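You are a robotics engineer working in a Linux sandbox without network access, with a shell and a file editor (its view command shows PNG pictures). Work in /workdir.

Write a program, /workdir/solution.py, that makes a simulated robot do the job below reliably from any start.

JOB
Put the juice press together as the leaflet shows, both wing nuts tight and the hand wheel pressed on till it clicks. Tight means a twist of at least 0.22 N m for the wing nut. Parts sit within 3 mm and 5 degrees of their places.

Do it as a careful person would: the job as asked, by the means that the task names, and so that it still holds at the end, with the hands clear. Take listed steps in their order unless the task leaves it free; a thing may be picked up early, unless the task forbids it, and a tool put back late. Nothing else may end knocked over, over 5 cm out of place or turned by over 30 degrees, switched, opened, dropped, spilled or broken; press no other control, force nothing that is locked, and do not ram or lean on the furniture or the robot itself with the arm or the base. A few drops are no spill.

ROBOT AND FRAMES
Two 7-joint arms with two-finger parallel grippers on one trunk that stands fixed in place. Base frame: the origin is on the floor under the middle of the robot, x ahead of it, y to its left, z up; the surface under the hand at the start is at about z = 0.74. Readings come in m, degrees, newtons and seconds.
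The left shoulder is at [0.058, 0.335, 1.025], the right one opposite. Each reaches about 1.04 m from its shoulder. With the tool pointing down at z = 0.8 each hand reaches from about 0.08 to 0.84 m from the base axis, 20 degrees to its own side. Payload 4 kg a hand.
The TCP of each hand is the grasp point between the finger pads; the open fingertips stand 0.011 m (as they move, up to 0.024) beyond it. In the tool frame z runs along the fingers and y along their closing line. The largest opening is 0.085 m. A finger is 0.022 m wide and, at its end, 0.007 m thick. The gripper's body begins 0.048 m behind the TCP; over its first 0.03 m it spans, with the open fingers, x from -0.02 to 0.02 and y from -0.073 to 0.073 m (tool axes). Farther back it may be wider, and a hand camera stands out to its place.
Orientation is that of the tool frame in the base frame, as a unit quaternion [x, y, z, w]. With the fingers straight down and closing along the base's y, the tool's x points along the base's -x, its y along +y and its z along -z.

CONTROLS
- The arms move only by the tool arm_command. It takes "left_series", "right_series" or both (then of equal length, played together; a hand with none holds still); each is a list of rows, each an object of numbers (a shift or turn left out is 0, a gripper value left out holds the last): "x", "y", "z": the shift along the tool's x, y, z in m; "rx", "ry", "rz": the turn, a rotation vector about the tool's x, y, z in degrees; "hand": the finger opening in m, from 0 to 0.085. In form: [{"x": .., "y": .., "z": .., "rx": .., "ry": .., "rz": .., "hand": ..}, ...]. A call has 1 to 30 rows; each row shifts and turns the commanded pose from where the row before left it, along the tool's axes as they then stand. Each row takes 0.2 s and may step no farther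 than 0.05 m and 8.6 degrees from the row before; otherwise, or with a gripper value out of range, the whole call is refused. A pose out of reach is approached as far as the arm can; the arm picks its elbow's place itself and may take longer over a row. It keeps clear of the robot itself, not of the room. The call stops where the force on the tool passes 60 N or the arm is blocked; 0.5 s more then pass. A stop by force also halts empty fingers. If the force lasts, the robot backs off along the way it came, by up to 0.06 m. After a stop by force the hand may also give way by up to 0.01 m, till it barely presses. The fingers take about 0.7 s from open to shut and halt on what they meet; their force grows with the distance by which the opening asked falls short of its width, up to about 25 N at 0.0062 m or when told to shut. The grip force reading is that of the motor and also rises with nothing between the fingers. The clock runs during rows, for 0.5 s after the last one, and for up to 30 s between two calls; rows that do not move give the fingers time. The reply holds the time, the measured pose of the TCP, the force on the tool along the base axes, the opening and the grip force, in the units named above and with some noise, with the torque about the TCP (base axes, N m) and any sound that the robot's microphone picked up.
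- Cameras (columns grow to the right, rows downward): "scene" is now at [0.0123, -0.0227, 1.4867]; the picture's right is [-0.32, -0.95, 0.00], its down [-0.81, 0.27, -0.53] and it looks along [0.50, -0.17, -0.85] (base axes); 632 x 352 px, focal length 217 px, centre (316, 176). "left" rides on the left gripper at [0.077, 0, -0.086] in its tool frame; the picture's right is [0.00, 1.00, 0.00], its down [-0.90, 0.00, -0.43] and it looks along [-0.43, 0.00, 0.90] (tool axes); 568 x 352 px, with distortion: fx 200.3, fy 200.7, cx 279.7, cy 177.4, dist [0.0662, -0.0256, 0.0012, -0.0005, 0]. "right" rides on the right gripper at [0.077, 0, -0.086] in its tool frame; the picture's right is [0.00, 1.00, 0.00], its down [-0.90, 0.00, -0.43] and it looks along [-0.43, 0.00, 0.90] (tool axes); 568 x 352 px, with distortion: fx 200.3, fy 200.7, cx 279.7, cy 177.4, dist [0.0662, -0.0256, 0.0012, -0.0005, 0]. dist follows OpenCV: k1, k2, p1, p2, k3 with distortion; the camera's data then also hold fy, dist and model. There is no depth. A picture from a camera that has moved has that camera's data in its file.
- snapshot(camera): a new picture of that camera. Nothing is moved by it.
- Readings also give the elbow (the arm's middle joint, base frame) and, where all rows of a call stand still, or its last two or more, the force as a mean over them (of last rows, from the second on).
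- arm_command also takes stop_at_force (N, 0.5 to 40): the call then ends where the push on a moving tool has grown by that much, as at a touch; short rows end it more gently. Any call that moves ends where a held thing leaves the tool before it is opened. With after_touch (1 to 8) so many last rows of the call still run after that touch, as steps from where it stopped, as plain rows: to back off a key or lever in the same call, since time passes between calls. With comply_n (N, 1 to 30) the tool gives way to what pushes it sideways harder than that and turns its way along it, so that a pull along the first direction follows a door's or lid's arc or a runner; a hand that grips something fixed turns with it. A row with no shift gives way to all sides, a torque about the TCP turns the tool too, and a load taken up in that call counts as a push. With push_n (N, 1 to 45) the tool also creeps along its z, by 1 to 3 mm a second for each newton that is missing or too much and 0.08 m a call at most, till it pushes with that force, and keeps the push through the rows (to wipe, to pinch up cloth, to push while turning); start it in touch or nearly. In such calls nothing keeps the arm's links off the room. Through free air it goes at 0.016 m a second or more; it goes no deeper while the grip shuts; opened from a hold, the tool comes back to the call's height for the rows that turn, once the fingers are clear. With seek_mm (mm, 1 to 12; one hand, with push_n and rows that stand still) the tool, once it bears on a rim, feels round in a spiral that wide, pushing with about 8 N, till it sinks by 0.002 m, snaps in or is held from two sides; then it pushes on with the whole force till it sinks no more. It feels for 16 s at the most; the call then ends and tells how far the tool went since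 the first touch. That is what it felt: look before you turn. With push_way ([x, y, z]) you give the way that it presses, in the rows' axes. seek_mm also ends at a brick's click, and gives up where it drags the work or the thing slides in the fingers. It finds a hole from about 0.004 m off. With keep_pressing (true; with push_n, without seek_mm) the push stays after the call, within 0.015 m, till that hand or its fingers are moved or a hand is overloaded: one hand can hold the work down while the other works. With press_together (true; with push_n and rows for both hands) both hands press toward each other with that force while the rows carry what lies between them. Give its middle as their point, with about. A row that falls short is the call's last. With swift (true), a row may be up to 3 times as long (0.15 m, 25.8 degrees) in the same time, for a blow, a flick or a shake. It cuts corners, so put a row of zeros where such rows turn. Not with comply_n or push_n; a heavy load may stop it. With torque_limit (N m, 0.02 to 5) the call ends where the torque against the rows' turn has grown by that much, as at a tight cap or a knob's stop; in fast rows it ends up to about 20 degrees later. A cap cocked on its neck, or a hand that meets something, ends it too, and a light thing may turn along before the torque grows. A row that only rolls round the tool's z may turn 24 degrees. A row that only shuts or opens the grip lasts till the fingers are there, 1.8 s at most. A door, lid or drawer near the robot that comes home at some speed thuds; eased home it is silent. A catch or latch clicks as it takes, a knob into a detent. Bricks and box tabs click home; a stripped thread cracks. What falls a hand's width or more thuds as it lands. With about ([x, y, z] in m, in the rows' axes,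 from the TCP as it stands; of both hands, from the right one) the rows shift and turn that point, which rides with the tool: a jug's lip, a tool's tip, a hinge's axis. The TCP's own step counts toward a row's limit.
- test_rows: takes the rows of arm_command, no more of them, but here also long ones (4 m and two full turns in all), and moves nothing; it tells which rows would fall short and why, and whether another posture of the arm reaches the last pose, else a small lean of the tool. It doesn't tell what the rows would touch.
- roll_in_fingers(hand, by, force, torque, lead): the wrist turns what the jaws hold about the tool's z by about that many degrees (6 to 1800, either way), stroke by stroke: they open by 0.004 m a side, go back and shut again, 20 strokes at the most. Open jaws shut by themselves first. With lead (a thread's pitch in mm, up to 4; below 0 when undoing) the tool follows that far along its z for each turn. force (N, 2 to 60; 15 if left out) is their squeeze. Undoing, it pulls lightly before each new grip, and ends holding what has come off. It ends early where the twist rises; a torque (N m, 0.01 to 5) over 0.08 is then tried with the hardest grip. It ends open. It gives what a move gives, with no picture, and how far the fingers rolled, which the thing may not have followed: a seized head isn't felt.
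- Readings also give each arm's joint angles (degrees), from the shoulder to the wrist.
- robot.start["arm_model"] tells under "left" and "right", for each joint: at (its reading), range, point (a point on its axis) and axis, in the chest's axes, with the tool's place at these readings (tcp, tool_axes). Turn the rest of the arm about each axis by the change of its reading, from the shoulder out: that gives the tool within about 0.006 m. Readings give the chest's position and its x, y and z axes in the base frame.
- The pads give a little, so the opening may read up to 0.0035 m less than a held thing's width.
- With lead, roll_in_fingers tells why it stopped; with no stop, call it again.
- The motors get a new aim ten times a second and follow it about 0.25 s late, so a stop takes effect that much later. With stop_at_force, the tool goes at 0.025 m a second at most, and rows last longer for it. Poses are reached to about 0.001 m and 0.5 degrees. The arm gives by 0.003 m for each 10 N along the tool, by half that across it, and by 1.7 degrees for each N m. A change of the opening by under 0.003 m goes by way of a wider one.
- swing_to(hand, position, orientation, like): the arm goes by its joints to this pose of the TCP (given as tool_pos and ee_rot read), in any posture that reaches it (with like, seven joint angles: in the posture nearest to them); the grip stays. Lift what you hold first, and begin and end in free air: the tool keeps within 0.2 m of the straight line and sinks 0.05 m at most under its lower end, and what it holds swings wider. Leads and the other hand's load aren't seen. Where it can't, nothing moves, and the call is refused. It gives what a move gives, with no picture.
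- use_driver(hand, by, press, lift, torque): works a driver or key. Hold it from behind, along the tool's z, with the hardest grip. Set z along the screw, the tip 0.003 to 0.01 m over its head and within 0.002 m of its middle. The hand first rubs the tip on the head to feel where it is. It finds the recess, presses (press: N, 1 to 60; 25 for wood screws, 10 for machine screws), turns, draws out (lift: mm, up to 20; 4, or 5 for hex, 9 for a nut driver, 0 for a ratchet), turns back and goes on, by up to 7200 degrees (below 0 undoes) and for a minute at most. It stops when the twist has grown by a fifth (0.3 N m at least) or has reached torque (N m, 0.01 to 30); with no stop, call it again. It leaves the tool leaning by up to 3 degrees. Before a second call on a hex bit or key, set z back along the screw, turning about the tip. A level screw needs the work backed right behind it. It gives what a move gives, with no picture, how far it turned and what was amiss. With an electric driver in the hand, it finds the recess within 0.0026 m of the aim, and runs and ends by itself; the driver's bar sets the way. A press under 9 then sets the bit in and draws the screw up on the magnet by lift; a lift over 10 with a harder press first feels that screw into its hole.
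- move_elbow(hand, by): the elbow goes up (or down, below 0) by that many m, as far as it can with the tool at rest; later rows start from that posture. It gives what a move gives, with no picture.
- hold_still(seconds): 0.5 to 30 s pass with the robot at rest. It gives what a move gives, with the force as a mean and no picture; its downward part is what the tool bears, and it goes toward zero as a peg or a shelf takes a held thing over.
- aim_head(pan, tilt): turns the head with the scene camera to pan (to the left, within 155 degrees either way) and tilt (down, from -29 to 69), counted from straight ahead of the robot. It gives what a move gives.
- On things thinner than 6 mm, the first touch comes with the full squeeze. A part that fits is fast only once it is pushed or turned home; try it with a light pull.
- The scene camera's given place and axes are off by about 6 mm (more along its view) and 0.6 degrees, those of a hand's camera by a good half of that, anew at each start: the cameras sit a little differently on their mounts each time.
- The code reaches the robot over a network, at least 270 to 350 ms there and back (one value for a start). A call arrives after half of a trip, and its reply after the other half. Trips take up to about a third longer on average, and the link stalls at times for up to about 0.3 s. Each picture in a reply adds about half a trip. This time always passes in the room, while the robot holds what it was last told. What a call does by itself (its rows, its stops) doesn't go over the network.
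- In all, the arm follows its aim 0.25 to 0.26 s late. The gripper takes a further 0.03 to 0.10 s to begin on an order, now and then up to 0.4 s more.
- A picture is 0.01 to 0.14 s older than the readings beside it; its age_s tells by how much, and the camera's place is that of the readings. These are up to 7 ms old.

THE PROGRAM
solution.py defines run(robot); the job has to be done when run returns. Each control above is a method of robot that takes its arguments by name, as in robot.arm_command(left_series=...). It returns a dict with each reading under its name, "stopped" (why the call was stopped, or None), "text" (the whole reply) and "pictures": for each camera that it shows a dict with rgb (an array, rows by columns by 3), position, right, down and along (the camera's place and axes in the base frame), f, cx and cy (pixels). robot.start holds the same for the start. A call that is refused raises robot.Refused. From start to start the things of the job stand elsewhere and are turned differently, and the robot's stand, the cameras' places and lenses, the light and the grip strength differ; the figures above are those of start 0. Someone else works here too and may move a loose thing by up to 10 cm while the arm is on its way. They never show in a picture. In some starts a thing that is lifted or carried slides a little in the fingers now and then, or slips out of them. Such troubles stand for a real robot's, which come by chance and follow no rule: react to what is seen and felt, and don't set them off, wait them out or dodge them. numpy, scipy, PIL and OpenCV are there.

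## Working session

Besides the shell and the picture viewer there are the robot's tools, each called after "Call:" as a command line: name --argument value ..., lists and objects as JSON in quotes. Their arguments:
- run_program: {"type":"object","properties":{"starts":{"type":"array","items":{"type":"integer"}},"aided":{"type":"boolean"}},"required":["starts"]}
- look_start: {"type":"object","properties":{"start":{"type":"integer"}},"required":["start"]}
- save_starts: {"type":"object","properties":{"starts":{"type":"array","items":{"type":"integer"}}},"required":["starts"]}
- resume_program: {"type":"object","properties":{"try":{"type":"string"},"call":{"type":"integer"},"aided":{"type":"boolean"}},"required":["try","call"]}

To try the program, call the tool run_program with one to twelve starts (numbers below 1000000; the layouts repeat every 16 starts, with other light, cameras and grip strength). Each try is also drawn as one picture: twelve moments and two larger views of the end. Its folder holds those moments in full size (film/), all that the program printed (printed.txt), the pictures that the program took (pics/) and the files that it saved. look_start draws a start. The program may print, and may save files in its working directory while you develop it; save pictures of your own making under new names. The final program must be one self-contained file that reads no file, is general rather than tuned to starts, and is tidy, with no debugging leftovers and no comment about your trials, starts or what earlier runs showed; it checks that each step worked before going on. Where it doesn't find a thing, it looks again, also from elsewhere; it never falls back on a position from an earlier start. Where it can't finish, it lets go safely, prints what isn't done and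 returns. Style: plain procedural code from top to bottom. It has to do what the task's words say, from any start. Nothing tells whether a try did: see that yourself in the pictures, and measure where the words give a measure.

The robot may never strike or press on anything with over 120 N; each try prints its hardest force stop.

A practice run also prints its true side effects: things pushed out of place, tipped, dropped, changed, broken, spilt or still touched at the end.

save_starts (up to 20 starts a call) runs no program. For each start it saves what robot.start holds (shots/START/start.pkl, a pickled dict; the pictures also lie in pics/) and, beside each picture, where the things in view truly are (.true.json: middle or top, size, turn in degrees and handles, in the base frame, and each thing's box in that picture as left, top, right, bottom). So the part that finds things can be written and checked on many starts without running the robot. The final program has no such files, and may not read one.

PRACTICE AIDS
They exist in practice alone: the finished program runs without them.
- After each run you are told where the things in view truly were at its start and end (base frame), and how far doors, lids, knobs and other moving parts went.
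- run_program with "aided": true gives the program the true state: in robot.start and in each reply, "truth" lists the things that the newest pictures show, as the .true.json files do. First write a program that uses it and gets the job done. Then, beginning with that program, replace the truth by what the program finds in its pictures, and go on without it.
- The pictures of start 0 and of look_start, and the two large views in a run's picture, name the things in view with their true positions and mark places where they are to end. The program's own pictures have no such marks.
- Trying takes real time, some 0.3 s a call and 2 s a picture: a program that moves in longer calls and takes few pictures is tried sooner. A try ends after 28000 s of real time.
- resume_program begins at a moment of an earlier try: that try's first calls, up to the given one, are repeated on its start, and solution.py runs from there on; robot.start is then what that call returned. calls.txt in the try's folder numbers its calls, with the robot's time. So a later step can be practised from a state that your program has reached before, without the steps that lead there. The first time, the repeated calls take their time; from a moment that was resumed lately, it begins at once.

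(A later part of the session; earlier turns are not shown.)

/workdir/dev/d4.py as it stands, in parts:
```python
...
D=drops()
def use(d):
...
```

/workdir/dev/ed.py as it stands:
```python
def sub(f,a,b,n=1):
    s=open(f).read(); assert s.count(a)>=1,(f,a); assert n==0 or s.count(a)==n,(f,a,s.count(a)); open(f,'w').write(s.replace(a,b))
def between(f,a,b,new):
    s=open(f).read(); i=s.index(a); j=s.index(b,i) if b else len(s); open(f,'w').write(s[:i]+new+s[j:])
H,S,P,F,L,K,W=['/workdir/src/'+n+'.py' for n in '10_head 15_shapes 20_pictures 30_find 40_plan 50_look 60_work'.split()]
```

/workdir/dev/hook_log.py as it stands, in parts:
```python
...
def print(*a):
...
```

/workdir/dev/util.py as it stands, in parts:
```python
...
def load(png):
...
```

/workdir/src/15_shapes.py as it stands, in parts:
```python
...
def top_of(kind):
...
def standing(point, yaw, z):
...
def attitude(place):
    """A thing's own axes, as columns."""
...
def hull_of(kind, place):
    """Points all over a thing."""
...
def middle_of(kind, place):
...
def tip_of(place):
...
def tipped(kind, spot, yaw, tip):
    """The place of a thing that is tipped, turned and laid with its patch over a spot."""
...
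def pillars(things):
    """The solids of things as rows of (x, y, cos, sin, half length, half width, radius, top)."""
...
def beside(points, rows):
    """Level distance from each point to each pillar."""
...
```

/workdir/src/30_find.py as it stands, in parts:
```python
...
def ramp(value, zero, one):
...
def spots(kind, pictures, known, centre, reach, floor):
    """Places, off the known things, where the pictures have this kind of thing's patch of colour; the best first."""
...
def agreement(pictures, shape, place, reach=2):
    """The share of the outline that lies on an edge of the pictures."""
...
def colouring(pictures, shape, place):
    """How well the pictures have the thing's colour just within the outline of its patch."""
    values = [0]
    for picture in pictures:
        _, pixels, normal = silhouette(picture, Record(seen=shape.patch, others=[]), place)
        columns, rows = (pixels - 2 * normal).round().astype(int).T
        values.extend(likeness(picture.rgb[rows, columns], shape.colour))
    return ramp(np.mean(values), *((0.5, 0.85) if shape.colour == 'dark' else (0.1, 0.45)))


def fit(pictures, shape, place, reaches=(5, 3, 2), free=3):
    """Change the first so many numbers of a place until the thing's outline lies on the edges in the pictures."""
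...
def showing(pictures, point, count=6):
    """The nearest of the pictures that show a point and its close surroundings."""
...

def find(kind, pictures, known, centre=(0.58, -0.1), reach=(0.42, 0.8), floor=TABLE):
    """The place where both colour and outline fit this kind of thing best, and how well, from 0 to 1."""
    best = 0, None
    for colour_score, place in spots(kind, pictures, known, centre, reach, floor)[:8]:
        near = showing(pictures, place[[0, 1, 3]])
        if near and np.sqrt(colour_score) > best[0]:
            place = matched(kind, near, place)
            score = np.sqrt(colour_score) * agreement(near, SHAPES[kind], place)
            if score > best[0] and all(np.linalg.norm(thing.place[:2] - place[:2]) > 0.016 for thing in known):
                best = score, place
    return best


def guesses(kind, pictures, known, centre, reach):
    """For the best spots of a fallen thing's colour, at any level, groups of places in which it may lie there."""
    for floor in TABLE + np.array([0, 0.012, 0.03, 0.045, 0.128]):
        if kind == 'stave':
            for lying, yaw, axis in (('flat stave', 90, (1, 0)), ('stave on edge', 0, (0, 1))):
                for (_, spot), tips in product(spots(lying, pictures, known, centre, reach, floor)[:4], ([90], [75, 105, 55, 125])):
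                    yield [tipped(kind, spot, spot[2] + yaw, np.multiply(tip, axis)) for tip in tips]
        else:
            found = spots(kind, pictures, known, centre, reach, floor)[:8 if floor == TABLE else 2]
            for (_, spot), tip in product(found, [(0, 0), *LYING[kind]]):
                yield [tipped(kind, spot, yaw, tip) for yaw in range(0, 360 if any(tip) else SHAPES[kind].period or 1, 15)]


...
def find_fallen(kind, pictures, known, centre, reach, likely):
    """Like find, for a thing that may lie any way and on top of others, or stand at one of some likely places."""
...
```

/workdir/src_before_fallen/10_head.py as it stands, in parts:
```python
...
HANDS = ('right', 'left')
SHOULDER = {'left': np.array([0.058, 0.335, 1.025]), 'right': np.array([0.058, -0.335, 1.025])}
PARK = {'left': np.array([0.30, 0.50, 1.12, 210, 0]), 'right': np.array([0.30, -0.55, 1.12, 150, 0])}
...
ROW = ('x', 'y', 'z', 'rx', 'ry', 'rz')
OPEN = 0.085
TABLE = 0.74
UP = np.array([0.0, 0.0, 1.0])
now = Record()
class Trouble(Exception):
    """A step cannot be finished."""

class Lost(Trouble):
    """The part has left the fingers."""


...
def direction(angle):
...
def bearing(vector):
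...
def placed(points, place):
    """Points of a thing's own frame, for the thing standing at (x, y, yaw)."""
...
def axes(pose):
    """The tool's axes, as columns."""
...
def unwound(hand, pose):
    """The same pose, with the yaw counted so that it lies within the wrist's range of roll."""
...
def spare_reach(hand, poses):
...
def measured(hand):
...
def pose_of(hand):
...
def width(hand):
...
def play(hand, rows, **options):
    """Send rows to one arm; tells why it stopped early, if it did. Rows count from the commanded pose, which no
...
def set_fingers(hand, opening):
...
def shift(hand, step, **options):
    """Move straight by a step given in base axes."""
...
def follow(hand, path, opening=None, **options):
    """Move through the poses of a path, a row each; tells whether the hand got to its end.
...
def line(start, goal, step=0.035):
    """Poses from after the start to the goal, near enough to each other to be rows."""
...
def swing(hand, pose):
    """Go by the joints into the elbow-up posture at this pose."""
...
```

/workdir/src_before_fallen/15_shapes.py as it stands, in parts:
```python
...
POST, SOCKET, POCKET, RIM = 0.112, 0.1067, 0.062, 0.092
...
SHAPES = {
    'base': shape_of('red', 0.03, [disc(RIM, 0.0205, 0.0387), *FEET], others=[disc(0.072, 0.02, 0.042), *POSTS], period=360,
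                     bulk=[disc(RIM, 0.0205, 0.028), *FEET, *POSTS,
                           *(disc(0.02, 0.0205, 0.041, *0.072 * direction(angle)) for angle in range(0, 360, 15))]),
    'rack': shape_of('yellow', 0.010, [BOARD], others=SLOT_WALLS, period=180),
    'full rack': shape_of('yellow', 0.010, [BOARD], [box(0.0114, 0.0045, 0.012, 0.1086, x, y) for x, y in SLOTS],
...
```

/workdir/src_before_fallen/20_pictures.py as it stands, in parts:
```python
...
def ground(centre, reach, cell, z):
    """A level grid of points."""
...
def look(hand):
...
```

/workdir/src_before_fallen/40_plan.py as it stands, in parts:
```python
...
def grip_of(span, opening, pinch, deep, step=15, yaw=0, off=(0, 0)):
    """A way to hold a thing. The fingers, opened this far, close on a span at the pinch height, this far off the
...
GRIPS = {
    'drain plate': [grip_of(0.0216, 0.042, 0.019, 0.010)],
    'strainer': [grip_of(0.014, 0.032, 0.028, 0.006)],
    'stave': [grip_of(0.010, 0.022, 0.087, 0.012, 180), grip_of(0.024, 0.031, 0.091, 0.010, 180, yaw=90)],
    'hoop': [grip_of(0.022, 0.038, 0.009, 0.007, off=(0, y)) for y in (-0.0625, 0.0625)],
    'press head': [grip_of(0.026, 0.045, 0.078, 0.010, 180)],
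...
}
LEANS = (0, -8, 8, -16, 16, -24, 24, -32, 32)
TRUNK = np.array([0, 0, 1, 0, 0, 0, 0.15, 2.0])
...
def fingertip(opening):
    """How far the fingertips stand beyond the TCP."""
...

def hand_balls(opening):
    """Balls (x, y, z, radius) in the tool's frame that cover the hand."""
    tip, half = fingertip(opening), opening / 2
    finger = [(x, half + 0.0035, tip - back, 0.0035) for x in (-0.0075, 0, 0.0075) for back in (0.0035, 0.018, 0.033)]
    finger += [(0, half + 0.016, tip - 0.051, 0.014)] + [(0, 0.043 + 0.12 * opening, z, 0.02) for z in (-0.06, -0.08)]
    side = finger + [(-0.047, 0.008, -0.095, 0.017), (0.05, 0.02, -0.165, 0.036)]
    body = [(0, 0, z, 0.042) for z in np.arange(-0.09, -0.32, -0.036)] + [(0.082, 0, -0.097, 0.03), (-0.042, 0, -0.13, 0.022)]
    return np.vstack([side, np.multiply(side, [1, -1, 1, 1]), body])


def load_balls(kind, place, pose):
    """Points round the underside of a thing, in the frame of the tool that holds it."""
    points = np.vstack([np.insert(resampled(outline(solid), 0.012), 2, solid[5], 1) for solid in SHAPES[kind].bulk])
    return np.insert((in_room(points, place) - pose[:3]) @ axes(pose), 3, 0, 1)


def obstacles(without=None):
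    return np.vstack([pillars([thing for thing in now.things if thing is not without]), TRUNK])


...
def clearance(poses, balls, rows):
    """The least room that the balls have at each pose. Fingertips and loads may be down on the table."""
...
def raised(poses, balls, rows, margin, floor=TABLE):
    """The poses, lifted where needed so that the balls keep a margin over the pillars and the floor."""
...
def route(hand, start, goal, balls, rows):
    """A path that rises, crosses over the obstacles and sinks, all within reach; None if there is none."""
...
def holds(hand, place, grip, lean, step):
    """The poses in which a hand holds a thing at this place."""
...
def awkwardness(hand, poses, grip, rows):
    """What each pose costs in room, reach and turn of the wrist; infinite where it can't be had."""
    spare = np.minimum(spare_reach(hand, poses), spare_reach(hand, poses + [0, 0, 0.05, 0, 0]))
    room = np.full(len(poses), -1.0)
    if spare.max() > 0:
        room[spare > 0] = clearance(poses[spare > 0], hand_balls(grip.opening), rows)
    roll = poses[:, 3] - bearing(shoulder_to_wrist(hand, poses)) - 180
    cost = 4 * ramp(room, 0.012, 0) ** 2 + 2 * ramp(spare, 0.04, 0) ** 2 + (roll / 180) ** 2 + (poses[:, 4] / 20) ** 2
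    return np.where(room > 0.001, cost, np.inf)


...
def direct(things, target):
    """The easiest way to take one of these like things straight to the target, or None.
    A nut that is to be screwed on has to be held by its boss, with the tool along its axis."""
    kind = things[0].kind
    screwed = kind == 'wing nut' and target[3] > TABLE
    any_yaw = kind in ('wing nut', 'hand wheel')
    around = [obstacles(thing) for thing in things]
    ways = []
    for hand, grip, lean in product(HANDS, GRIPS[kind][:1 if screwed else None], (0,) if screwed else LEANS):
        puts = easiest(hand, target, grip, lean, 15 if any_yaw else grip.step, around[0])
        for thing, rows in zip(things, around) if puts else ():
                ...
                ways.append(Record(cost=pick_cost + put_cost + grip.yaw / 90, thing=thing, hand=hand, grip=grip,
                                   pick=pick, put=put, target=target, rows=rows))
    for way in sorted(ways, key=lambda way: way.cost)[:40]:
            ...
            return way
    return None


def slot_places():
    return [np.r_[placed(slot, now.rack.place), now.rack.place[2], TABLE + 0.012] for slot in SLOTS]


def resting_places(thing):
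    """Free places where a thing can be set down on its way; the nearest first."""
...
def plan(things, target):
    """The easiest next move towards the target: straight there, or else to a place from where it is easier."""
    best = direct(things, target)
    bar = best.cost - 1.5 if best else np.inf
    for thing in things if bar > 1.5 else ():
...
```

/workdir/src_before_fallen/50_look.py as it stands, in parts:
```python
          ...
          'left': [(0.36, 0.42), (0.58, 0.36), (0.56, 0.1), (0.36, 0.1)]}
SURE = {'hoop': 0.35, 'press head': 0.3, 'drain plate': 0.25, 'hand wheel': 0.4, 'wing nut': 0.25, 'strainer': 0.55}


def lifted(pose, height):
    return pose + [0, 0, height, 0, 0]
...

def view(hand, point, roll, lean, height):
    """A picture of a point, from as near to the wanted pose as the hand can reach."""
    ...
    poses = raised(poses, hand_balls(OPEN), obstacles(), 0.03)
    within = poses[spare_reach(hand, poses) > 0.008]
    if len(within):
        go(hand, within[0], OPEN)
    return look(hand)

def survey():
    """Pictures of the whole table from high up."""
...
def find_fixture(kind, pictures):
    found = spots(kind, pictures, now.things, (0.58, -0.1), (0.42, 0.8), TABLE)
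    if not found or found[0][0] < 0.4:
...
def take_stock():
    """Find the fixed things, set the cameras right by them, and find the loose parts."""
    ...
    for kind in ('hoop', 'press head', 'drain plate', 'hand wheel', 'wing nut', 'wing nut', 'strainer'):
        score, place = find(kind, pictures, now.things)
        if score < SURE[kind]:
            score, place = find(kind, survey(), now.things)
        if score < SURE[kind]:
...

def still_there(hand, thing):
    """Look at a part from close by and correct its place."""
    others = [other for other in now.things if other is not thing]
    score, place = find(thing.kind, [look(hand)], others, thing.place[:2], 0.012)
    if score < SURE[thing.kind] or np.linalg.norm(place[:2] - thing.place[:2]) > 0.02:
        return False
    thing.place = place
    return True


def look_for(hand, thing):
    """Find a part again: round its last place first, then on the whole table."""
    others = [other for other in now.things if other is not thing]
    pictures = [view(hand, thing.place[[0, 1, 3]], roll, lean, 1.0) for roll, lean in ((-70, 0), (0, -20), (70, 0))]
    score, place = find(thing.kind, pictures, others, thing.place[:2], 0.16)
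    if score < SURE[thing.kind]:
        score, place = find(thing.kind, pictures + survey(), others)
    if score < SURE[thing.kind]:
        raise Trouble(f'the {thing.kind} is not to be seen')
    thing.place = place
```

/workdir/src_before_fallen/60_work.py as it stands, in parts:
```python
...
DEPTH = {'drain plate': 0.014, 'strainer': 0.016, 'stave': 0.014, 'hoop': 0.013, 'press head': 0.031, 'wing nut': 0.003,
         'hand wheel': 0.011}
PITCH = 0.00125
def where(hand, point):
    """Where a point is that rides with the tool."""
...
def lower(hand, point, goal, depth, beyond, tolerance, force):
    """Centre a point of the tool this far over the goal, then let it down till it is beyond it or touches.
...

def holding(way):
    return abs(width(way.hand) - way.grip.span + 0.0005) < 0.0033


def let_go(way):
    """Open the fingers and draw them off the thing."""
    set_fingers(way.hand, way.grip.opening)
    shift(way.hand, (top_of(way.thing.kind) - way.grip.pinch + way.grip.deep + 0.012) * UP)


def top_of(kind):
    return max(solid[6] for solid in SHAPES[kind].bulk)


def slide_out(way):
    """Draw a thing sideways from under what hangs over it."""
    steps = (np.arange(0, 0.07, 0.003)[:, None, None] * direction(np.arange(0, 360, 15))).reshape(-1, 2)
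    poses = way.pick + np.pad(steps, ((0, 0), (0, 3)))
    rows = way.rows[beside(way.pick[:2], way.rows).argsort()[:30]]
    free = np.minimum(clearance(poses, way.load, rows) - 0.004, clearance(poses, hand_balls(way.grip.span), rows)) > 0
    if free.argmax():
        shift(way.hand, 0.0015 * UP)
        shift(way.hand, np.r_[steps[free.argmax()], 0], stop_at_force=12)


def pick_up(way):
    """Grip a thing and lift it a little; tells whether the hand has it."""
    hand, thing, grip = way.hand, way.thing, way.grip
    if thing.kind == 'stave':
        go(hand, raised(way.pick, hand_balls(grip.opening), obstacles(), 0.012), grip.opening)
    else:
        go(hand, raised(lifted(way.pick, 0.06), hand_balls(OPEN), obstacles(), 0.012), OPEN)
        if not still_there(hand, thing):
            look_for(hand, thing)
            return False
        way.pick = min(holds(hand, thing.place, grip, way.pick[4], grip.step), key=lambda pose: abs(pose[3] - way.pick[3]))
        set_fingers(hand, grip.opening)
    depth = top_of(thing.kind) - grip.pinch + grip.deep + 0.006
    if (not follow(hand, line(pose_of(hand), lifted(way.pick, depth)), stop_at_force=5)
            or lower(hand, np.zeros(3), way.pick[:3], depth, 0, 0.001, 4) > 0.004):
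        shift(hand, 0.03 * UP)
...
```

```bash
cd /workdir && python - <<'EOF'
exec(open('dev/d4.py').read())
d=D[11]; th=use(d); sh=SHAPES['fallen strainer']; known=[t for t in now.things if t is not th]
sp=spots('strainer',d['pics'],known,d['pose'][:2],0.25,TABLE)[0][1]
for yaw in range(0,360,15):
    p=tipped('strainer',sp,yaw,(0,76)); near=showing(d['pics'],middle_of('strainer',p)); q=fit(near[:4],sh,p,(7,4)); r=fit(near,sh,q,(4,2))
    print(yaw,len(near),'coarse %.2f %.2f col %.2f| rough %.2f %.2f | fine %.2f'%(agreement(near[:3],sh,p,5),agreement(near,sh,p,3),colouring(near,sh,p),agreement(near,sh,q,3),colouring(near,sh,q),agreement(near,sh,r)),r[:3])
EOF
```

```text
0 6 coarse 0.48 0.45 col 0.23| rough 0.47 0.16 | fine 0.40 [0.4555 0.0311 3.4068]
15 6 coarse 0.59 0.46 col 0.12| rough 0.52 0.46 | fine 0.46 [ 0.4558  0.0203 18.7127]
30 6 coarse 0.65 0.48 col 0.25| rough 0.66 0.46 | fine 0.66 [ 0.4623  0.0078 47.1043]
45 6 coarse 0.74 0.62 col 0.46| rough 0.66 0.41 | fine 0.65 [ 0.4623  0.0079 46.7068]
60 6 coarse 0.71 0.63 col 0.42| rough 0.66 0.40 | fine 0.65 [ 0.4622  0.0079 46.7344]
75 6 coarse 0.69 0.55 col 0.37| rough 0.62 0.47 | fine 0.56 [ 0.4679  0.0053 58.8652]
90 6 coarse 0.55 0.47 col 0.34| rough 0.62 0.45 | fine 0.58 [ 0.4687  0.0042 62.1697]
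105 6 coarse 0.45 0.32 col 0.32| rough 0.45 0.00 | fine 0.50 [ 0.4748  0.003  88.9539]
120 6 coarse 0.45 0.38 col 0.33| rough 0.38 0.47 | fine 0.33 [  0.5008   0.011  139.7111]
135 6 coarse 0.42 0.38 col 0.40| rough 0.33 0.42 | fine 0.34 [  0.5044   0.0147 150.6705]
150 6 coarse 0.36 0.32 col 0.40| rough 0.34 0.45 | fine 0.32 [  0.5024   0.0125 144.6179]
165 5 coarse 0.32 0.34 col 0.07| rough 0.31 0.00 | fine 0.26 [  0.5119   0.0258 173.9148]
180 5 coarse 0.34 0.28 col 0.00| rough 0.32 0.00 | fine 0.27 [  0.5139   0.0298 180.0604]
195 5 coarse 0.38 0.28 col 0.00| rough 0.23 0.00 | fine 0.28 [  0.5128   0.0354 190.6472]
210 5 coarse 0.35 0.26 col 0.00| rough 0.27 0.00 | fine 0.27 [  0.5112   0.0398 199.7177]
225 5 coarse 0.28 0.20 col 0.00| rough 0.30 0.02 | fine 0.36 [  0.4881   0.0599 257.5365]
240 5 coarse 0.20 0.17 col 0.09| rough 0.43 0.00 | fine 0.35 [  0.4877   0.0601 258.3976]
255 5 coarse 0.22 0.22 col 0.03| rough 0.48 0.00 | fine 0.39 [  0.4856   0.0546 247.0513]
270 5 coarse 0.36 0.33 col 0.00| rough 0.56 0.00 | fine 0.49 [  0.4762   0.0448 258.1976]
285 6 coarse 0.45 0.40 col 0.21| rough 0.40 0.43 | fine 0.34 [  0.4744   0.0522 286.6742]
300 6 coarse 0.50 0.38 col 0.30| rough 0.41 0.46 | fine 0.43 [  0.4674   0.0517 300.317 ]
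315 6 coarse 0.45 0.35 col 0.28| rough 0.46 0.34 | fine 0.44 [  0.4552   0.0432 329.4669]
330 6 coarse 0.46 0.39 col 0.32| rough 0.45 0.32 | fine 0.43 [  0.4544   0.0315 355.2439]
345 6 coarse 0.43 0.40 col 0.31| rough 0.48 0.40 | fine 0.45 [  0.4531   0.0304 357.9321]
```

```bash
cd /workdir && python - <<'EOF'
exec(open('dev/ed.py').read())
sub(F,"ramp(np.mean(values), *((0.5, 0.85) if shape.colour == 'dark' else (0.1, 0.45)))","ramp(np.mean(values), 0.15, 0.55)")
# ---- planning
sub(L,"LEANS = (0,","""FALLEN_GRIPS = dict(GRIPS, **{
    'strainer': [grip_of(0.030, 0.046, 0.017, 0.009)],
    'stave': [grip_of(span, span + 0.011, pinch, 0.009, 180, yaw) for span, yaw in ((0.010, 0), (0.024, 90))
              for pinch in (0.085, 0.07, 0.05)],
    'wing nut': [grip_of(0.0185, 0.032, 0.006, 0.006, 180), grip_of(0.040, 0.054, 0.014, 0.009, 180, yaw=90)],
    'hand wheel': [grip_of(0.0503, 0.066, 0.02, 0.009)],
})
LEANS = (0,""")
between(L,"def load_balls","def obstacles",'''def load_balls(kind, place, pose):
    """Points all over a thing, in the frame of the tool that holds it."""
    return np.insert((hull_of(kind, place) - pose[:3]) @ axes(pose), 3, 0, 1)


''')
sub(L,"""    return np.where(room > 0.001, cost, np.inf)""","""    cost += sum(3 * (abs(poses - failed) < [0.01, 0.01, 0.01, 20, 6]).all(1) for failed in now.failed)
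    return np.where(room > 0.001, cost, np.inf)""")
sub(L,"np.r_[placed(slot, now.rack.place), now.rack.place[2], TABLE + 0.012]","standing(placed(slot, now.rack.place), now.rack.place[2], TABLE + 0.012)")
between(L,"def resting_places",None,'''def free_points(rows, near):
    """Points of the table with room round them; the nearest first."""
    points = [point for point in ground((0.5, -0.1), (0.25, 0.65), 0.05, TABLE).reshape(-1, 3)
              if cv2.pointPolygonTest(now.table, tuple(point[:2]), True) > 0.09 and beside(point, rows).min() > 0.06]
    return sorted(points, key=lambda point: np.linalg.norm(point[:2] - near[:2]))


def resting_places(thing):
    """Free places where a thing can be set down on its way; the nearest first."""
    if thing.kind == 'stave':
        return [place for place in sorted(slot_places(), key=lambda place: np.linalg.norm(place[:2] - thing.place[:2]))
                if all(np.linalg.norm(other.place[:2] - place[:2]) > 0.015 for other in now.things if other.kind == 'stave')]
    rows = obstacles(thing)
    places = [standing(point, thing.place[2], TABLE) for point in free_points(rows, thing.place)]
    return [place for place in places if beside(hull_of(thing.kind, place), rows).min() > 0.03]


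def resting_pose(way, start, lean):
    """The easiest pose with this lean that puts the held thing on a free part of the table, and its cost."""
    balls = np.vstack([hand_balls(way.grip.opening), way.load])
    poses = np.array([[*point, yaw, lean] for point in free_points(way.rows, start)[:40] for yaw in range(0, 360, 30)])
    if not len(poses):
        return np.inf, None
    poses[:, :2] -= (axes(poses) @ way.load[:, :3].mean(0))[:, :2]
    poses[:, 2] -= min((way.load[:, :3] @ axes(poses[0])[2]).min(), lowest_finger(way.grip.span, lean) - 0.002)
    poses = unwound(way.hand, poses)
    costs = awkwardness(way.hand, poses, way.grip, way.rows) + 4 * np.linalg.norm(poses[:, :2] - start[:2], axis=1)
    for index in costs.argsort()[:min(12, np.isfinite(costs).sum())]:
        if (clearance(poses[index], way.load, way.rows)[0] > 0.02
                and route(way.hand, start, poses[index], balls, way.rows) is not None):
            return costs[index], poses[index]
    return np.inf, None


def fallen_holds(thing, grip, rows):
    """Poses that hold a fallen thing with the fingertips off the floor, each with the turn that would set it upright."""
    frame, middle = attitude(thing.place), middle_of(thing.kind, thing.place)
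    for end, spin in product((1, -1) if thing.kind == 'stave' else (1,), range(0, 360, grip.step)):
        closing, axis = frame[:, :2] @ direction(spin + grip.yaw + 90), end * frame[:, 2]
        if abs(closing[2]) < (0.5 if grip.step == 180 else 0.135):
            yaw = bearing(closing) - 90
            pinched = middle + axis * (grip.pinch - top_of(thing.kind) / 2) + frame[:, :2] @ placed(grip.off, (0, 0, spin))
            poses = np.array([[*pinched, yaw, lean] for lean in range(-60, 40, 15)])
            poses[:, :3] -= axes(poses)[..., 2] * (fingertip(grip.span) - grip.deep)
            fingers = np.vstack([balls[balls[:, 3] < 0.01] for balls in (hand_balls(grip.span), hand_balls(grip.opening))])
            floor = np.vstack([rows[rows[:, 7] < pinched[2] - 0.003], TRUNK])
            yield raised(poses, fingers, floor, 0.0025), np.degrees(np.arctan2(axis[:2] @ direction(yaw), axis[2]))


def righting(thing):
    """The easiest way to set a fallen thing on the table, turned upright as far as a hand can do that at once."""
    rows, ways = obstacles(thing), []
    for hand, grip in product(HANDS, FALLEN_GRIPS[thing.kind]):
        for poses, tip in fallen_holds(thing, grip, rows):
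            turn = np.clip(tip, -105, 105) if thing.kind != 'stave' else tip
            poses = unwound(hand, poses)
            costs = awkwardness(hand, poses, grip, rows) + ((poses[:, 4] + turn) / 20) ** 2 + 40 * abs(grip.pinch - 0.07)
            ways += [Record(cost=cost, thing=thing, hand=hand, grip=grip, pick=pose, lean=pose[4] + turn, target=None, rows=rows)
                     for cost, pose in zip(costs, poses) if cost < np.inf and -100 < pose[4] + turn < 65]
    for way in sorted(ways, key=lambda way: way.cost)[:25]:
        way.load = load_balls(thing.kind, thing.place, way.pick)
        if resting_pose(way, way.pick, way.lean)[1] is not None:
            return way
    return None


def plan(things, target):
    """The easiest next move towards the target: straight there, or else to a place from where it is easier."""
    if tip_of(things[0].place):
        return righting(things[0])
    best = direct(things, target)
    bar = best.cost - 1.5 if best else np.inf
    for thing in things if bar > 1.5 else ():
        for place in resting_places(thing)[:25]:
            first = direct([thing], place)
            if first and first.cost < bar:
                stand, thing.place = thing.place, place
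                onward = direct([thing], target)
                thing.place = stand
                if onward and onward.cost < bar:
                    best, bar = first, max(first.cost, onward.cost) - 0.5
    return best or righting(things[0])
''')
sub(L,"""    best = direct(things, target)
    bar""","""    best = direct(things, target)
    bar""")
sub(L,"def hand_balls(opening):",'''def lowest_finger(opening, lean):
    """The height of the fingertips' lowest corner over the TCP."""
    return -direction(abs(lean)) @ [fingertip(opening), 0.011]


def hand_balls(opening):''')
sub(L,"pick=pick, put=put, target=target, rows=rows))","pick=pick, put=put, lean=lean, target=target, rows=rows))")
sub(L,"def resting_pose(way, start, lean):","def resting_pose(way, start):")
sub(L,'"""The easiest pose with this lean that puts the held thing on a free part of the table, and its cost."""','"""The easiest pose that puts the held thing on a free part of the table, or None."""')
sub(L,"[[*point, yaw, lean] for point in free_points(way.rows, start)[:40] for yaw in range(0, 360, 30)])\n    if not len(poses):\n        return np.inf, None","[[*point, yaw, way.lean] for point in free_points(way.rows, start)[:40] for yaw in range(0, 360, 30)])\n    if not len(poses):\n        return None")
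sub(L,"lowest_finger(way.grip.span, lean) - 0.002","lowest_finger(way.grip.span, way.lean) - 0.002")
sub(L,"            return costs[index], poses[index]\n    return np.inf, None","            return poses[index]\n    return None")
sub(L,"resting_pose(way, way.pick, way.lean)[1] is not None","resting_pose(way, way.pick) is not None")
# ---- looking
between(K,"def go(","def view(",'''def travel(hand, pose, opening, way):
    balls = np.vstack([hand_balls(way.grip.opening), way.load] if way else [hand_balls(opening), hand_balls(width(hand))])
    path = route(hand, pose_of(hand), unwound(hand, pose), balls, obstacles(way and way.thing))
    arrived = path is not None and follow(hand, path, opening)
    if way and not holding(way):
        raise Lost
    return arrived


def go(hand, pose, opening, way=None):
    """Take a hand over everything to a pose, with the other one out of the way; tells whether it got there.
    With a way, it carries its thing. An arm that has wound itself up is set right by its joints."""
    if now.out not in (None, hand) and not go(now.out, PARK[now.out], OPEN):
        raise Trouble(f'the {now.out} hand does not get out of the way')
    now.out = hand
    if (way or abs(now.reply[hand + '_joint angles'][0]) < 115) and travel(hand, pose, opening, way):
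        return True
    if not travel(hand, PARK[hand], opening, way):
        shift(hand, max(1.15 - pose_of(hand)[2], 0) * UP)
    if pose_of(hand)[2] > 1.05:
        swing(hand, PARK[hand])
    return travel(hand, pose, opening, way)


''')
sub(K,"""    within = poses[spare_reach(hand, poses) > 0.008]
    if len(within):
        go(hand, within[0], OPEN)
""","""    within = poses[(spare_reach(hand, poses) > 0.008) & (poses[:, 0] > 0.2)]
    if len(within):
        go(hand, within[0], OPEN)
""")
between(K,"def still_there",None,'''def still_there(hand, thing):
    """Look at a part from close by and correct its place."""
    score, place = find(thing.kind, [look(hand)], others_than(thing), thing.place[:2], 0.012)
    if score < SURE[thing.kind] or np.linalg.norm(place[:2] - thing.place[:2]) > 0.02:
        return False
    thing.place = place
    return True


def look_for(thing, point, likely):
    """Find a part again, however it lies: round this point first, then on the whole table, and last from all sides."""
    kind, others = thing.kind, others_than(thing)
    best, surveyed = (0, None), False
    for _ in range(5):
        hand = 'left' if point[1] > 0.02 else 'right'
        pictures = [view(hand, point, roll, 18, 0.91) for roll in (-135, -45, 45, 135)]
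        score, place = find_fallen(kind, pictures, others, point[:2], 0.25, likely)
        close = score > 0.3 and np.linalg.norm((middle_of(kind, place) - point)[:2]) < 0.05
        if close and score > best[0]:
            best = score, place
        if close or score < 0.3:
            if surveyed or best[0] > 0.5:
                break
            score, place = find_fallen(kind, pictures + survey(), others, *WHOLE_TABLE, likely)
            surveyed = True
            if place is None:
                break
        point = middle_of(kind, place)
    if best[1] is None:
        raise Trouble(f'the {kind} is not to be seen')
    thing.place = best[1] if tip_of(best[1]) > 3 else standing(best[1], *best[1][2:4])
''')
sub(K,"def lifted(","""def others_than(thing):
    return [other for other in now.things if other is not thing]


def lifted(""")
sub(K,"now.things, (0.58, -0.1), (0.42, 0.8), TABLE)","now.things, *WHOLE_TABLE, TABLE)",2)
sub(F,"centre=(0.58, -0.1), reach=(0.42, 0.8), floor=TABLE):","centre, reach):")
sub(F,"spots(kind, pictures, known, centre, reach, floor)[:8]:","spots(kind, pictures, known, centre, reach, TABLE)[:8]:")
sub(K,"find(kind, pictures, now.things)","find(kind, pictures, now.things, *WHOLE_TABLE)")
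sub(K,"find(kind, survey(), now.things)","find(kind, survey(), now.things, *WHOLE_TABLE)")
sub(K,"SURE = {","WHOLE_TABLE = (0.58, -0.1), (0.42, 0.8)\nSURE = {")
# ---- work
between(W,"def holding",None,'''def holding(way):
    return abs(width(way.hand) - way.grip.span + 0.0005) < 0.0033


def overlap(way, pose):
    """How far the fingertips reach below the top of the thing that they hold in this pose."""
    return (way.load[:, :3] @ axes(pose)[2]).max() - lowest_finger(way.grip.span, pose[4])


def let_go(way):
    """Open the fingers and draw them off the thing."""
    set_fingers(way.hand, max(way.grip.opening, width(way.hand) + 0.007))
    shift(way.hand, (overlap(way, pose_of(way.hand)) + 0.012) * UP)


def slide_out(way, margin):
    """Draw a thing sideways from under what hangs over it."""
    steps = (np.arange(0, 0.07, 0.003)[:, None, None] * direction(np.arange(0, 360, 15))).reshape(-1, 2)
    poses = lifted(way.pick, 0.004) + np.pad(steps, ((0, 0), (0, 3)))
    rows = way.rows[beside(way.pick[:2], way.rows).argsort()[:30]]
    free = np.minimum(clearance(poses, way.load, rows) - margin, clearance(poses, hand_balls(way.grip.span), rows)) > 0
    if free.argmax():
        shift(way.hand, 0.0015 * UP)
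        shift(way.hand, np.r_[steps[free.argmax()], 0], stop_at_force=12)


def reach_down(way, depth):
    """Bring the fingers from above to the pick; tells whether nothing was in their way."""
    hand = way.hand
    if (not follow(hand, line(pose_of(hand), lifted(way.pick, depth)), stop_at_force=5)
            or lower(hand, np.zeros(3), way.pick[:3], depth, 0, 0.001, 4) > 0.004):
        shift(hand, 0.03 * UP)
        now.failed.append(way.pick)
        return False
    if now.reply['stopped']:
        shift(hand, 0.001 * UP)
    return True


def pick_up(way):
    """Grip a thing and lift it a little; tells whether the hand has it."""
    hand, thing, grip = way.hand, way.thing, way.grip
    depth = overlap(way, way.pick) + 0.006
    upright_on_table = thing.place[3] == TABLE and not tip_of(thing.place)
    check = upright_on_table and thing.kind != 'stave' and way.target is not None
    opening = OPEN if check else grip.opening
    if not go(hand, raised(lifted(way.pick, 0.06 if check else depth), hand_balls(opening), way.rows, 0.012), opening):
        now.failed.append(way.pick)
        return False
    if check:
        if not still_there(hand, thing):
            return False
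        way.pick = min(holds(hand, thing.place, grip, way.pick[4], grip.step), key=lambda pose: abs(pose[3] - way.pick[3]))
        set_fingers(hand, grip.opening)
    if not reach_down(way, depth):
        return False
    set_fingers(hand, 0)
    position, frame = measured(hand)
    way.point = (thing.place[[0, 1, 3]] - position) @ frame
    way.point[1] = -grip.off[1]
    if not holding(way):
        now.failed.append(way.pick)
        let_go(way)
        return False
    if hull_of(thing.kind, thing.place)[:, 2].min() < TABLE + 0.004:
        slide_out(way, 0.004 if upright_on_table else 0)
    shift(hand, 0.02 * UP)
    if not holding(way):
        raise Lost
    return True


def carry_over(way, pose, height):
    """Carry the thing to at least this height over a pose; tells whether it got there."""
    return go(way.hand, raised(lifted(pose, height), np.vstack([hand_balls(way.grip.span), way.load]), way.rows, 0.012), 0, way)


def put_aside(way):
    """Set what the hand holds on a free part of the table and let go; tells about where it then is."""
    hand = way.hand
    way.grip = Record(**dict(vars(way.grip), span=width(hand), opening=min(max(way.grip.opening, width(hand) + 0.01), OPEN)))
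    pose = resting_pose(way, pose_of(hand))
    if pose is not None and carry_over(way, pose, 0.025):
        lower(hand, np.zeros(3), pose[:3], 0.02, 0.012, 0.003, 3)
    else:
        shift(hand, -0.3 * UP, stop_at_force=3)
    point = where(hand, way.load[:, :3].mean(0))
    let_go(way)
    return point


def drag_clear(thing):
    """Put the shut fingers on a thing that no grip fits and draw it into the open; tells about where it then is."""
    rows, points = obstacles(thing), hull_of(thing.kind, thing.place)
    steps = np.insert(0.04 * direction(np.arange(0, 360, 15)), 2, 0, 1)
    step = max(steps, key=lambda step: sum(np.sort(beside(points + share * step, rows).min(1))[:20].sum() for share in (0.3, 1)))
    middle = middle_of(thing.kind, thing.place)
    top = points[np.linalg.norm((points - middle)[:, :2], axis=1).argsort()[:12], 2].max()
    grip, ways = grip_of(0, 0, 0, 0), []
    for hand in HANDS:
        poses = unwound(hand, [[*middle[:2], top + fingertip(0), yaw, 0] for yaw in range(0, 360, 15)])
        costs = awkwardness(hand, poses, grip, rows) + awkwardness(hand, poses + [*step, 0, 0], grip, rows)
        ways.append(Record(cost=costs.min(), hand=hand, pick=poses[costs.argmin()]))
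    way = min(ways, key=lambda way: way.cost)
    if way.cost == np.inf or not go(way.hand, raised(lifted(way.pick, 0.02), hand_balls(0), rows, 0.012), 0):
        raise Trouble(f'no hand can get at the {thing.kind}')
    lower(way.hand, np.zeros(3), way.pick[:3], 0.01, 0.012, 0.002, 3)
    play(way.hand, [dict(zip(ROW, step @ measured(way.hand)[1] / 8))] * 8, push_n=4)
    shift(way.hand, 0.03 * UP)
    return middle + step


# ---------------------------------------------------------------- fitting the parts

def set_down(way, force):
    """Carry the thing over its target and let it down till it bears; tells how far above the target that is."""
    depth = DEPTH[way.thing.kind] + 0.006
    if not carry_over(way, way.put, depth + 0.012):
        raise Lost
    gap = lower(way.hand, way.point, way.target[[0, 1, 3]], depth, 0.006, 0.0007, force)
    if not holding(way):
        raise Lost
    return gap


def feel_in(way, force, seek):
    """Feel round for the way in; tells how far above the target the thing then is."""
    play(way.hand, [{'x': 0}] * 3, push_n=force, seek_mm=seek)
    return where(way.hand, way.point)[2] - way.target[3]


def seat(way, seek):
    if set_down(way, 10) > 0.003:
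        if feel_in(way, 8, seek) > 0.008:
            return False
        shift(way.hand, (way.target[[0, 1, 3]] - where(way.hand, way.point)) * [0.7, 0.7, 0], stop_at_force=6)
    return True


def fast(hand):
    """Try with a light pull whether the held thing is fixed."""
    before = measured(hand)[0][2]
    return bool(shift(hand, 0.01 * UP, stop_at_force=4)) and measured(hand)[0][2] < before + 0.004


def press_on(way, seek):
    """Push the hand wheel onto the spindle till it clicks, and try it with a light pull."""
    set_down(way, 10)
    if 'snap' not in now.reply['text']:
        feel_in(way, 25, seek)
    return fast(way.hand)


def tighten(hand):
    """Turn on in small steps: the fingers slide round the boss till they meet the wings, then the twist rises."""
    for _ in range(10):
        play(hand, [{'rz': 3.5}] * 2)
        if now.reply[hand + '_wrist_torque'][2] > 0.6:
            return True
    return False


def screw_on(way, seek):
    """Start a wing nut on its stud and run it down, half a turn to a grip, till it is tight."""
    hand = way.hand
    last_yaw = bearing(way.put[:2] - SHOULDER[hand][:2]) + 90
    way.put[3] = last_yaw + 240
    if set_down(way, 4) > 0.0015 and seek > 3:
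        feel_in(way, 6, 3)
    for _ in range(4):
        play(hand, [{'rz': 15}] * 4, push_n=4, torque_limit=0.2)
    if not fast(hand):
        return False
    pose = np.r_[way.target[:2], pose_of(hand)[2] + 0.002, 0, 0]
    for _ in range(22):
        pose[3] = pose_of(hand)[3] + 180
        play(hand, [{'hand': 0.052}] + [{'rz': -22.5}] * 8)
        follow(hand, [pose])
        set_fingers(hand, 0)
        count = round((pose[3] - last_yaw) / 18)
        pose[2] -= PITCH * count / 20
        if play(hand, [{'rz': 18, 'z': PITCH / 20}] * count, torque_limit=0.15) and tighten(hand):
            return True
    raise Trouble('the wing nut does not get tight')


def move_part(way, finish):
    """Take a thing along a way; None if it ends at the way's target, else the point round which to look for it."""
    try:
        if not pick_up(way):
            return middle_of(way.thing.kind, way.thing.place)
        if way.target is not None and any(finish(way, seek) for seek in (3, 6)):
            let_go(way)
            return None
    except Lost:
        pass
    try:
        if width(way.hand) > 0.002:
            return put_aside(way)
    except Lost:
        pass
    return np.r_[pose_of(way.hand)[:2], TABLE + 0.02]


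def fit_part(kind, x, y, yaw, height, finish=seat):
    """Take a loose part of this kind to a place given in the base's frame."""
    target = standing(placed((x, y), now.base.place), now.base.place[2] + yaw, TABLE + height)
    loose = [thing for thing in now.things if thing.kind == kind and not thing.fitted]
    now.failed = []
    for _ in range(9):
        way = plan(loose, target)
        thing = way.thing if way else loose[0]
        loose = [thing]
        point = move_part(way, finish if way.target is target else seat) if way else drag_clear(thing)
        if point is not None:
            look_for(thing, point, [thing.place, target, *(resting_places(thing) if kind == 'stave' else ())])
            continue
        thing.place, thing.fitted = way.target.copy(), way.target is target
        if kind == 'wing nut':
            thing.place[2] = pose_of(way.hand)[3]
        if thing.fitted:
            return
    raise Trouble(f'the {kind} could not be brought to its place')


def withdraw():
    """Let down and release what the hand may still hold, and take the hand away."""
    hand = now.out
    if hand and now.reply[hand + '_finger_force'] > 10 and width(hand) > 0.002:
        shift(hand, -0.3 * UP, stop_at_force=3)
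        set_fingers(hand, min(width(hand) + 0.012, OPEN))
    if hand:
        go(hand, PARK[hand], OPEN)


def run(robot):
    now.robot, now.reply, now.things, now.out, now.failed = robot, robot.start, [], None, []
    now.aim, now.doubt = {}, {}
    now.mount = {hand: np.zeros(8) for hand in HANDS}
    now.grey = {hand: np.full(3, 160.0) for hand in HANDS}
    steps = [('drain plate', 0, 0, 0, 0.028), ('strainer', -SOCKET, 0, 0, 0.022),
             *(('stave', *POCKET * direction(angle), angle + 90, 0.028)
               for angle in (-90, 90, -60, -120, -30, -150, 0, 180, 30, 150, 60, 120)),
             ('hoop', 0, 0, 0, 0.115), ('press head', 0, 0, 90, 0.100),
             *(('wing nut', 0, side, 0, 0.192, screw_on) for side in (-POST, POST)),
             ('hand wheel', 0, 0, 0, 0.205, press_on)]
    try:
        take_stock()
        while steps:
            fit_part(*steps[0])
            del steps[0]
        print('The press is put together.')
    except (Trouble, robot.Refused) as trouble:
        print(f'Stopped: {trouble}. Not fitted:', ', '.join(step[0] for step in steps))
    withdraw()
''')
sub(H,'''class Lost(Trouble):
    """The part has left the fingers."""''','''class Lost(Exception):
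    """The part has left the fingers, has turned in them or cannot be carried on."""''')
sub(L,"def obstacles(without=None):\n    return np.vstack([pillars([thing for thing in now.things if thing is not without]), TRUNK])","def others_than(thing):\n    return [other for other in now.things if other is not thing]\n\n\ndef obstacles(without=None):\n    return np.vstack([pillars(others_than(without)), TRUNK])")
sub(K,"""def others_than(thing):
    return [other for other in now.things if other is not thing]


""","")
EOF
cat > dev/d6.py <<'EOF'
exec(open('/workdir/dev/d4.py').read())
Fd=pickle.load(open('/tmp/fallen.pkl','rb'))
for i,p in Fd.items():
    if p is None: continue
    d=D[i]; th=use(d); now.things=[t for t in now.things if t.place[0]<1.5]; now.failed=[]
    th.place=p if tip_of(p)>3 else standing(p,*p[2:4]); t0=time.time()
    if not tip_of(th.place): continue
    w=righting(th)
    print(i,th.kind,'tip %.0f'%tip_of(p),'NONE' if w is None else f'{w.hand} cost {w.cost:.1f} span {w.grip.span} pinch {w.grip.pinch} pick {w.pick} put {resting_pose(w,w.pick)} room {clearance(w.pick,hand_balls(w.grip.opening),w.rows)} low {w.pick[2]+lowest_finger(w.grip.span,w.pick[4])-TABLE:.4f} ov {overlap(w,w.pick):.3f}','%.1fs'%(time.time()-t0))
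EOF
OMP_NUM_THREADS=1 OPENBLAS_NUM_THREADS=1 python dev/d5.py 2 4 6 7 8 11 13 14 16 18 20 22 23 25 26 27 30 | cut -c1-150; python dev/d6.py
```

```text
2 stave score 0.59 (a0.89 c0.66 s1.00) mid [ 0.5615 -0.1652  0.7448] tip 90.0 low 0.0 t5.7 err [-0.5 -0.2 -0.2] true tip 90
4 stave score 0.72 (a0.85 c1.00 s1.00) mid [ 0.3645 -0.3337  0.7601] tip 111.4 low -2.6 t5.5 err [0.5 0.3 0.1] true tip 74
6 hoop score 0.26 (a0.30 c1.00 s1.00) mid [ 0.5067 -0.2422  0.8322] tip 36.0 low 42.0 t6.9 err [3.7 4.8 0.2] true tip 44
7 hand wheel score 0.92 (a0.92 c1.00 s1.00) mid [ 0.403  -0.4883  0.753 ] tip 180.0 low 0.0 t17.7
8 wing nut score 0.41 (a0.51 c0.80 s1.00) mid [ 0.467  -0.1762  0.7942] tip 90.0 low 45.0 t10.7
11 strainer score 0.65 (a0.65 c1.00 s1.00) mid [0.4735 0.0199 0.7548] tip 76.0 low 0.0 t5.6 err [-0.5 -1.1  0.8] true tip 76
13 stave score 0.59 (a0.79 c1.00 s1.00) mid [ 0.8056 -0.1343  0.7448] tip 90.0 low 0.0 t4.8 err [ 0.6  1.7 -0.2] true tip 90
14 stave score 0.76 (a0.76 c1.00 s1.00) mid [ 0.5796 -0.0734  0.7568] tip 90.0 low 12.0 t5.7 err [-0.4  0.6 -0.2] true tip 90
16 stave score 0.84 (a0.84 c1.00 s1.00) mid [ 0.5116 -0.0539  0.7448] tip 90.0 low 0.0 t5.6 err [-0.4  1.1 -0.2] true tip 90
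18 hand wheel score 0.79 (a0.93 c1.00 s1.00) mid [ 0.3731 -0.5451  0.7581] tip 52.3 low -1.8 t16.7
20 wing nut score 0.84 (a0.84 c1.00 s1.00) mid [ 0.6839 -0.0245  0.7492] tip 90.0 low 0.0 t10.0
22 strainer score 0.73 (a0.73 c1.00 s1.00) mid [0.4362 0.03   0.7548] tip 76.0 low 0.0 t4.9 err [-0.8 -1.   0.8] true tip 76
23 stave score 0.75 (a0.75 c1.00 s1.00) mid [ 0.4024 -0.0047  0.7518] tip 90.0 low 0.0 t5.6 err [-0.6  0.3 -0.2] true tip 90
25 stave score 0.55 (a0.60 c0.92 s1.00) mid [0.5641 0.1562 0.7448] tip 90.0 low 0.0 t5.8 err [ 0.1  1.2 -0.2] true tip 90
26 stave score 0.81 (a0.86 c0.94 s1.00) mid [ 0.4959 -0.0119  0.7448] tip 90.0 low 0.0 t6.9 err [-0.1  0.1 -0.2] true tip 90
27 stave score 0.61 (a0.61 c1.00 s1.00) mid [0.503  0.1319 0.7638] tip 90.0 low 12.0 t5.7 err [ 1.   1.9 -0.2] true tip 90
30 wing nut score 0.73 (a0.73 c1.00 s1.00) mid [ 0.2527 -0.2344  0.7492] tip 90.0 low 0.0 t9.0
2 stave tip 90 right cost 12.8 span 0.024 pinch 0.07 pick [  0.5878  -0.1734   0.7676 342.7029 -30.    ] put [ 0.6886 -0.1197  0.8175 60.     60.    ] room [0.0241] low 0.0012 ov 0.008 0.5s
4 stave tip 111 right cost 7.9 span 0.024 pinch 0.085 pick [ 0.3525 -0.372   0.7859 72.6728 30.    ] put [  0.3953  -0.5082   0.8368 240.     -38.6402] room [0.0059] low 0.0195 ov 0.023 0.1s
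6 hoop tip 36 right cost 4.1 span 0.022 pinch 0.009 pick [  0.5467  -0.2902   0.8537 215.0611  15.    ] put [  0.7115  -0.0997   0.7732 150.     -20.8619] room [0.0257] low 0.0875 ov 0.054 0.1s
7 hand wheel tip 180 NONE 0.1s
8 wing nut tip 90 left cost 16.7 span 0.04 pinch 0.014 pick [  0.4779  -0.1642   0.803   47.8643 -60.    ] put [ 0.3456 -0.1576  0.767  60.     30.    ] room [0.0018] low 0.0422 ov 0.021 0.1s
11 strainer tip 76 NONE 0.1s
13 stave tip 90 right cost 15.1 span 0.024 pinch 0.085 pick [  0.7891  -0.1735   0.7676 247.1642 -30.    ] put [  0.7386  -0.2303   0.8325 300.      60.    ] room [0.0015] low 0.0012 ov 0.008 0.1s
14 stave tip 90 NONE 0.0s
16 stave tip 90 right cost 11.5 span 0.024 pinch 0.085 pick [  0.499   -0.0101   0.7658 106.0686 -45.    ] put [  0.45    -0.029    0.8357 270.      45.    ] room [0.0089] low 0.0011 ov 0.009 0.1s
18 hand wheel tip 52 right cost 5.7 span 0.0503 pinch 0.02 pick [  0.3756  -0.5339   0.7726 257.4372  30.    ] put [  0.4461  -0.5022   0.771  210.     -22.2816] room [0.0456] low 0.0091 ov 0.037 0.1s
20 wing nut tip 90 NONE 0.0s
22 strainer tip 76 left cost 13.7 span 0.03 pinch 0.017 pick [  0.4286   0.0198   0.7626 233.1576 -60.    ] put [  0.3522  -0.0039   0.7712 120.      16.    ] room [0.0051] low 0.0012 ov 0.028 0.1s
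23 stave tip 90 right cost 11.4 span 0.01 pinch 0.07 pick [  0.3746  -0.0053   0.7679 181.0882 -30.    ] put [  0.3419   0.014    0.8178 300.      60.    ] room [0.021] low 0.0012 ov 0.022 0.1s
25 stave tip 90 NONE 0.0s
26 stave tip 90 right cost 11.8 span 0.024 pinch 0.085 pick [  0.4569   0.0117   0.7658 148.8248 -45.    ] put [  0.35    -0.029    0.8357 270.      45.    ] room [0.0068] low 0.0011 ov 0.009 0.1s
27 stave tip 90 left cost 18.1 span 0.01 pinch 0.085 pick [ 0.4936  0.094   0.7788 76.1338 15.    ] put [  0.65    0.115   0.829  90.    -75.   ] room [0.0021] low 0.0123 ov 0.023 0.1s
30 wing nut tip 90 left cost 12.8 span 0.04 pinch 0.014 pick [  0.2403  -0.2411   0.7647 208.5212 -45.    ] put [ 0.2845 -0.25    0.7657  0.     45.    ] room [0.0326] low 0.0011 ov 0.017 0.1s
```

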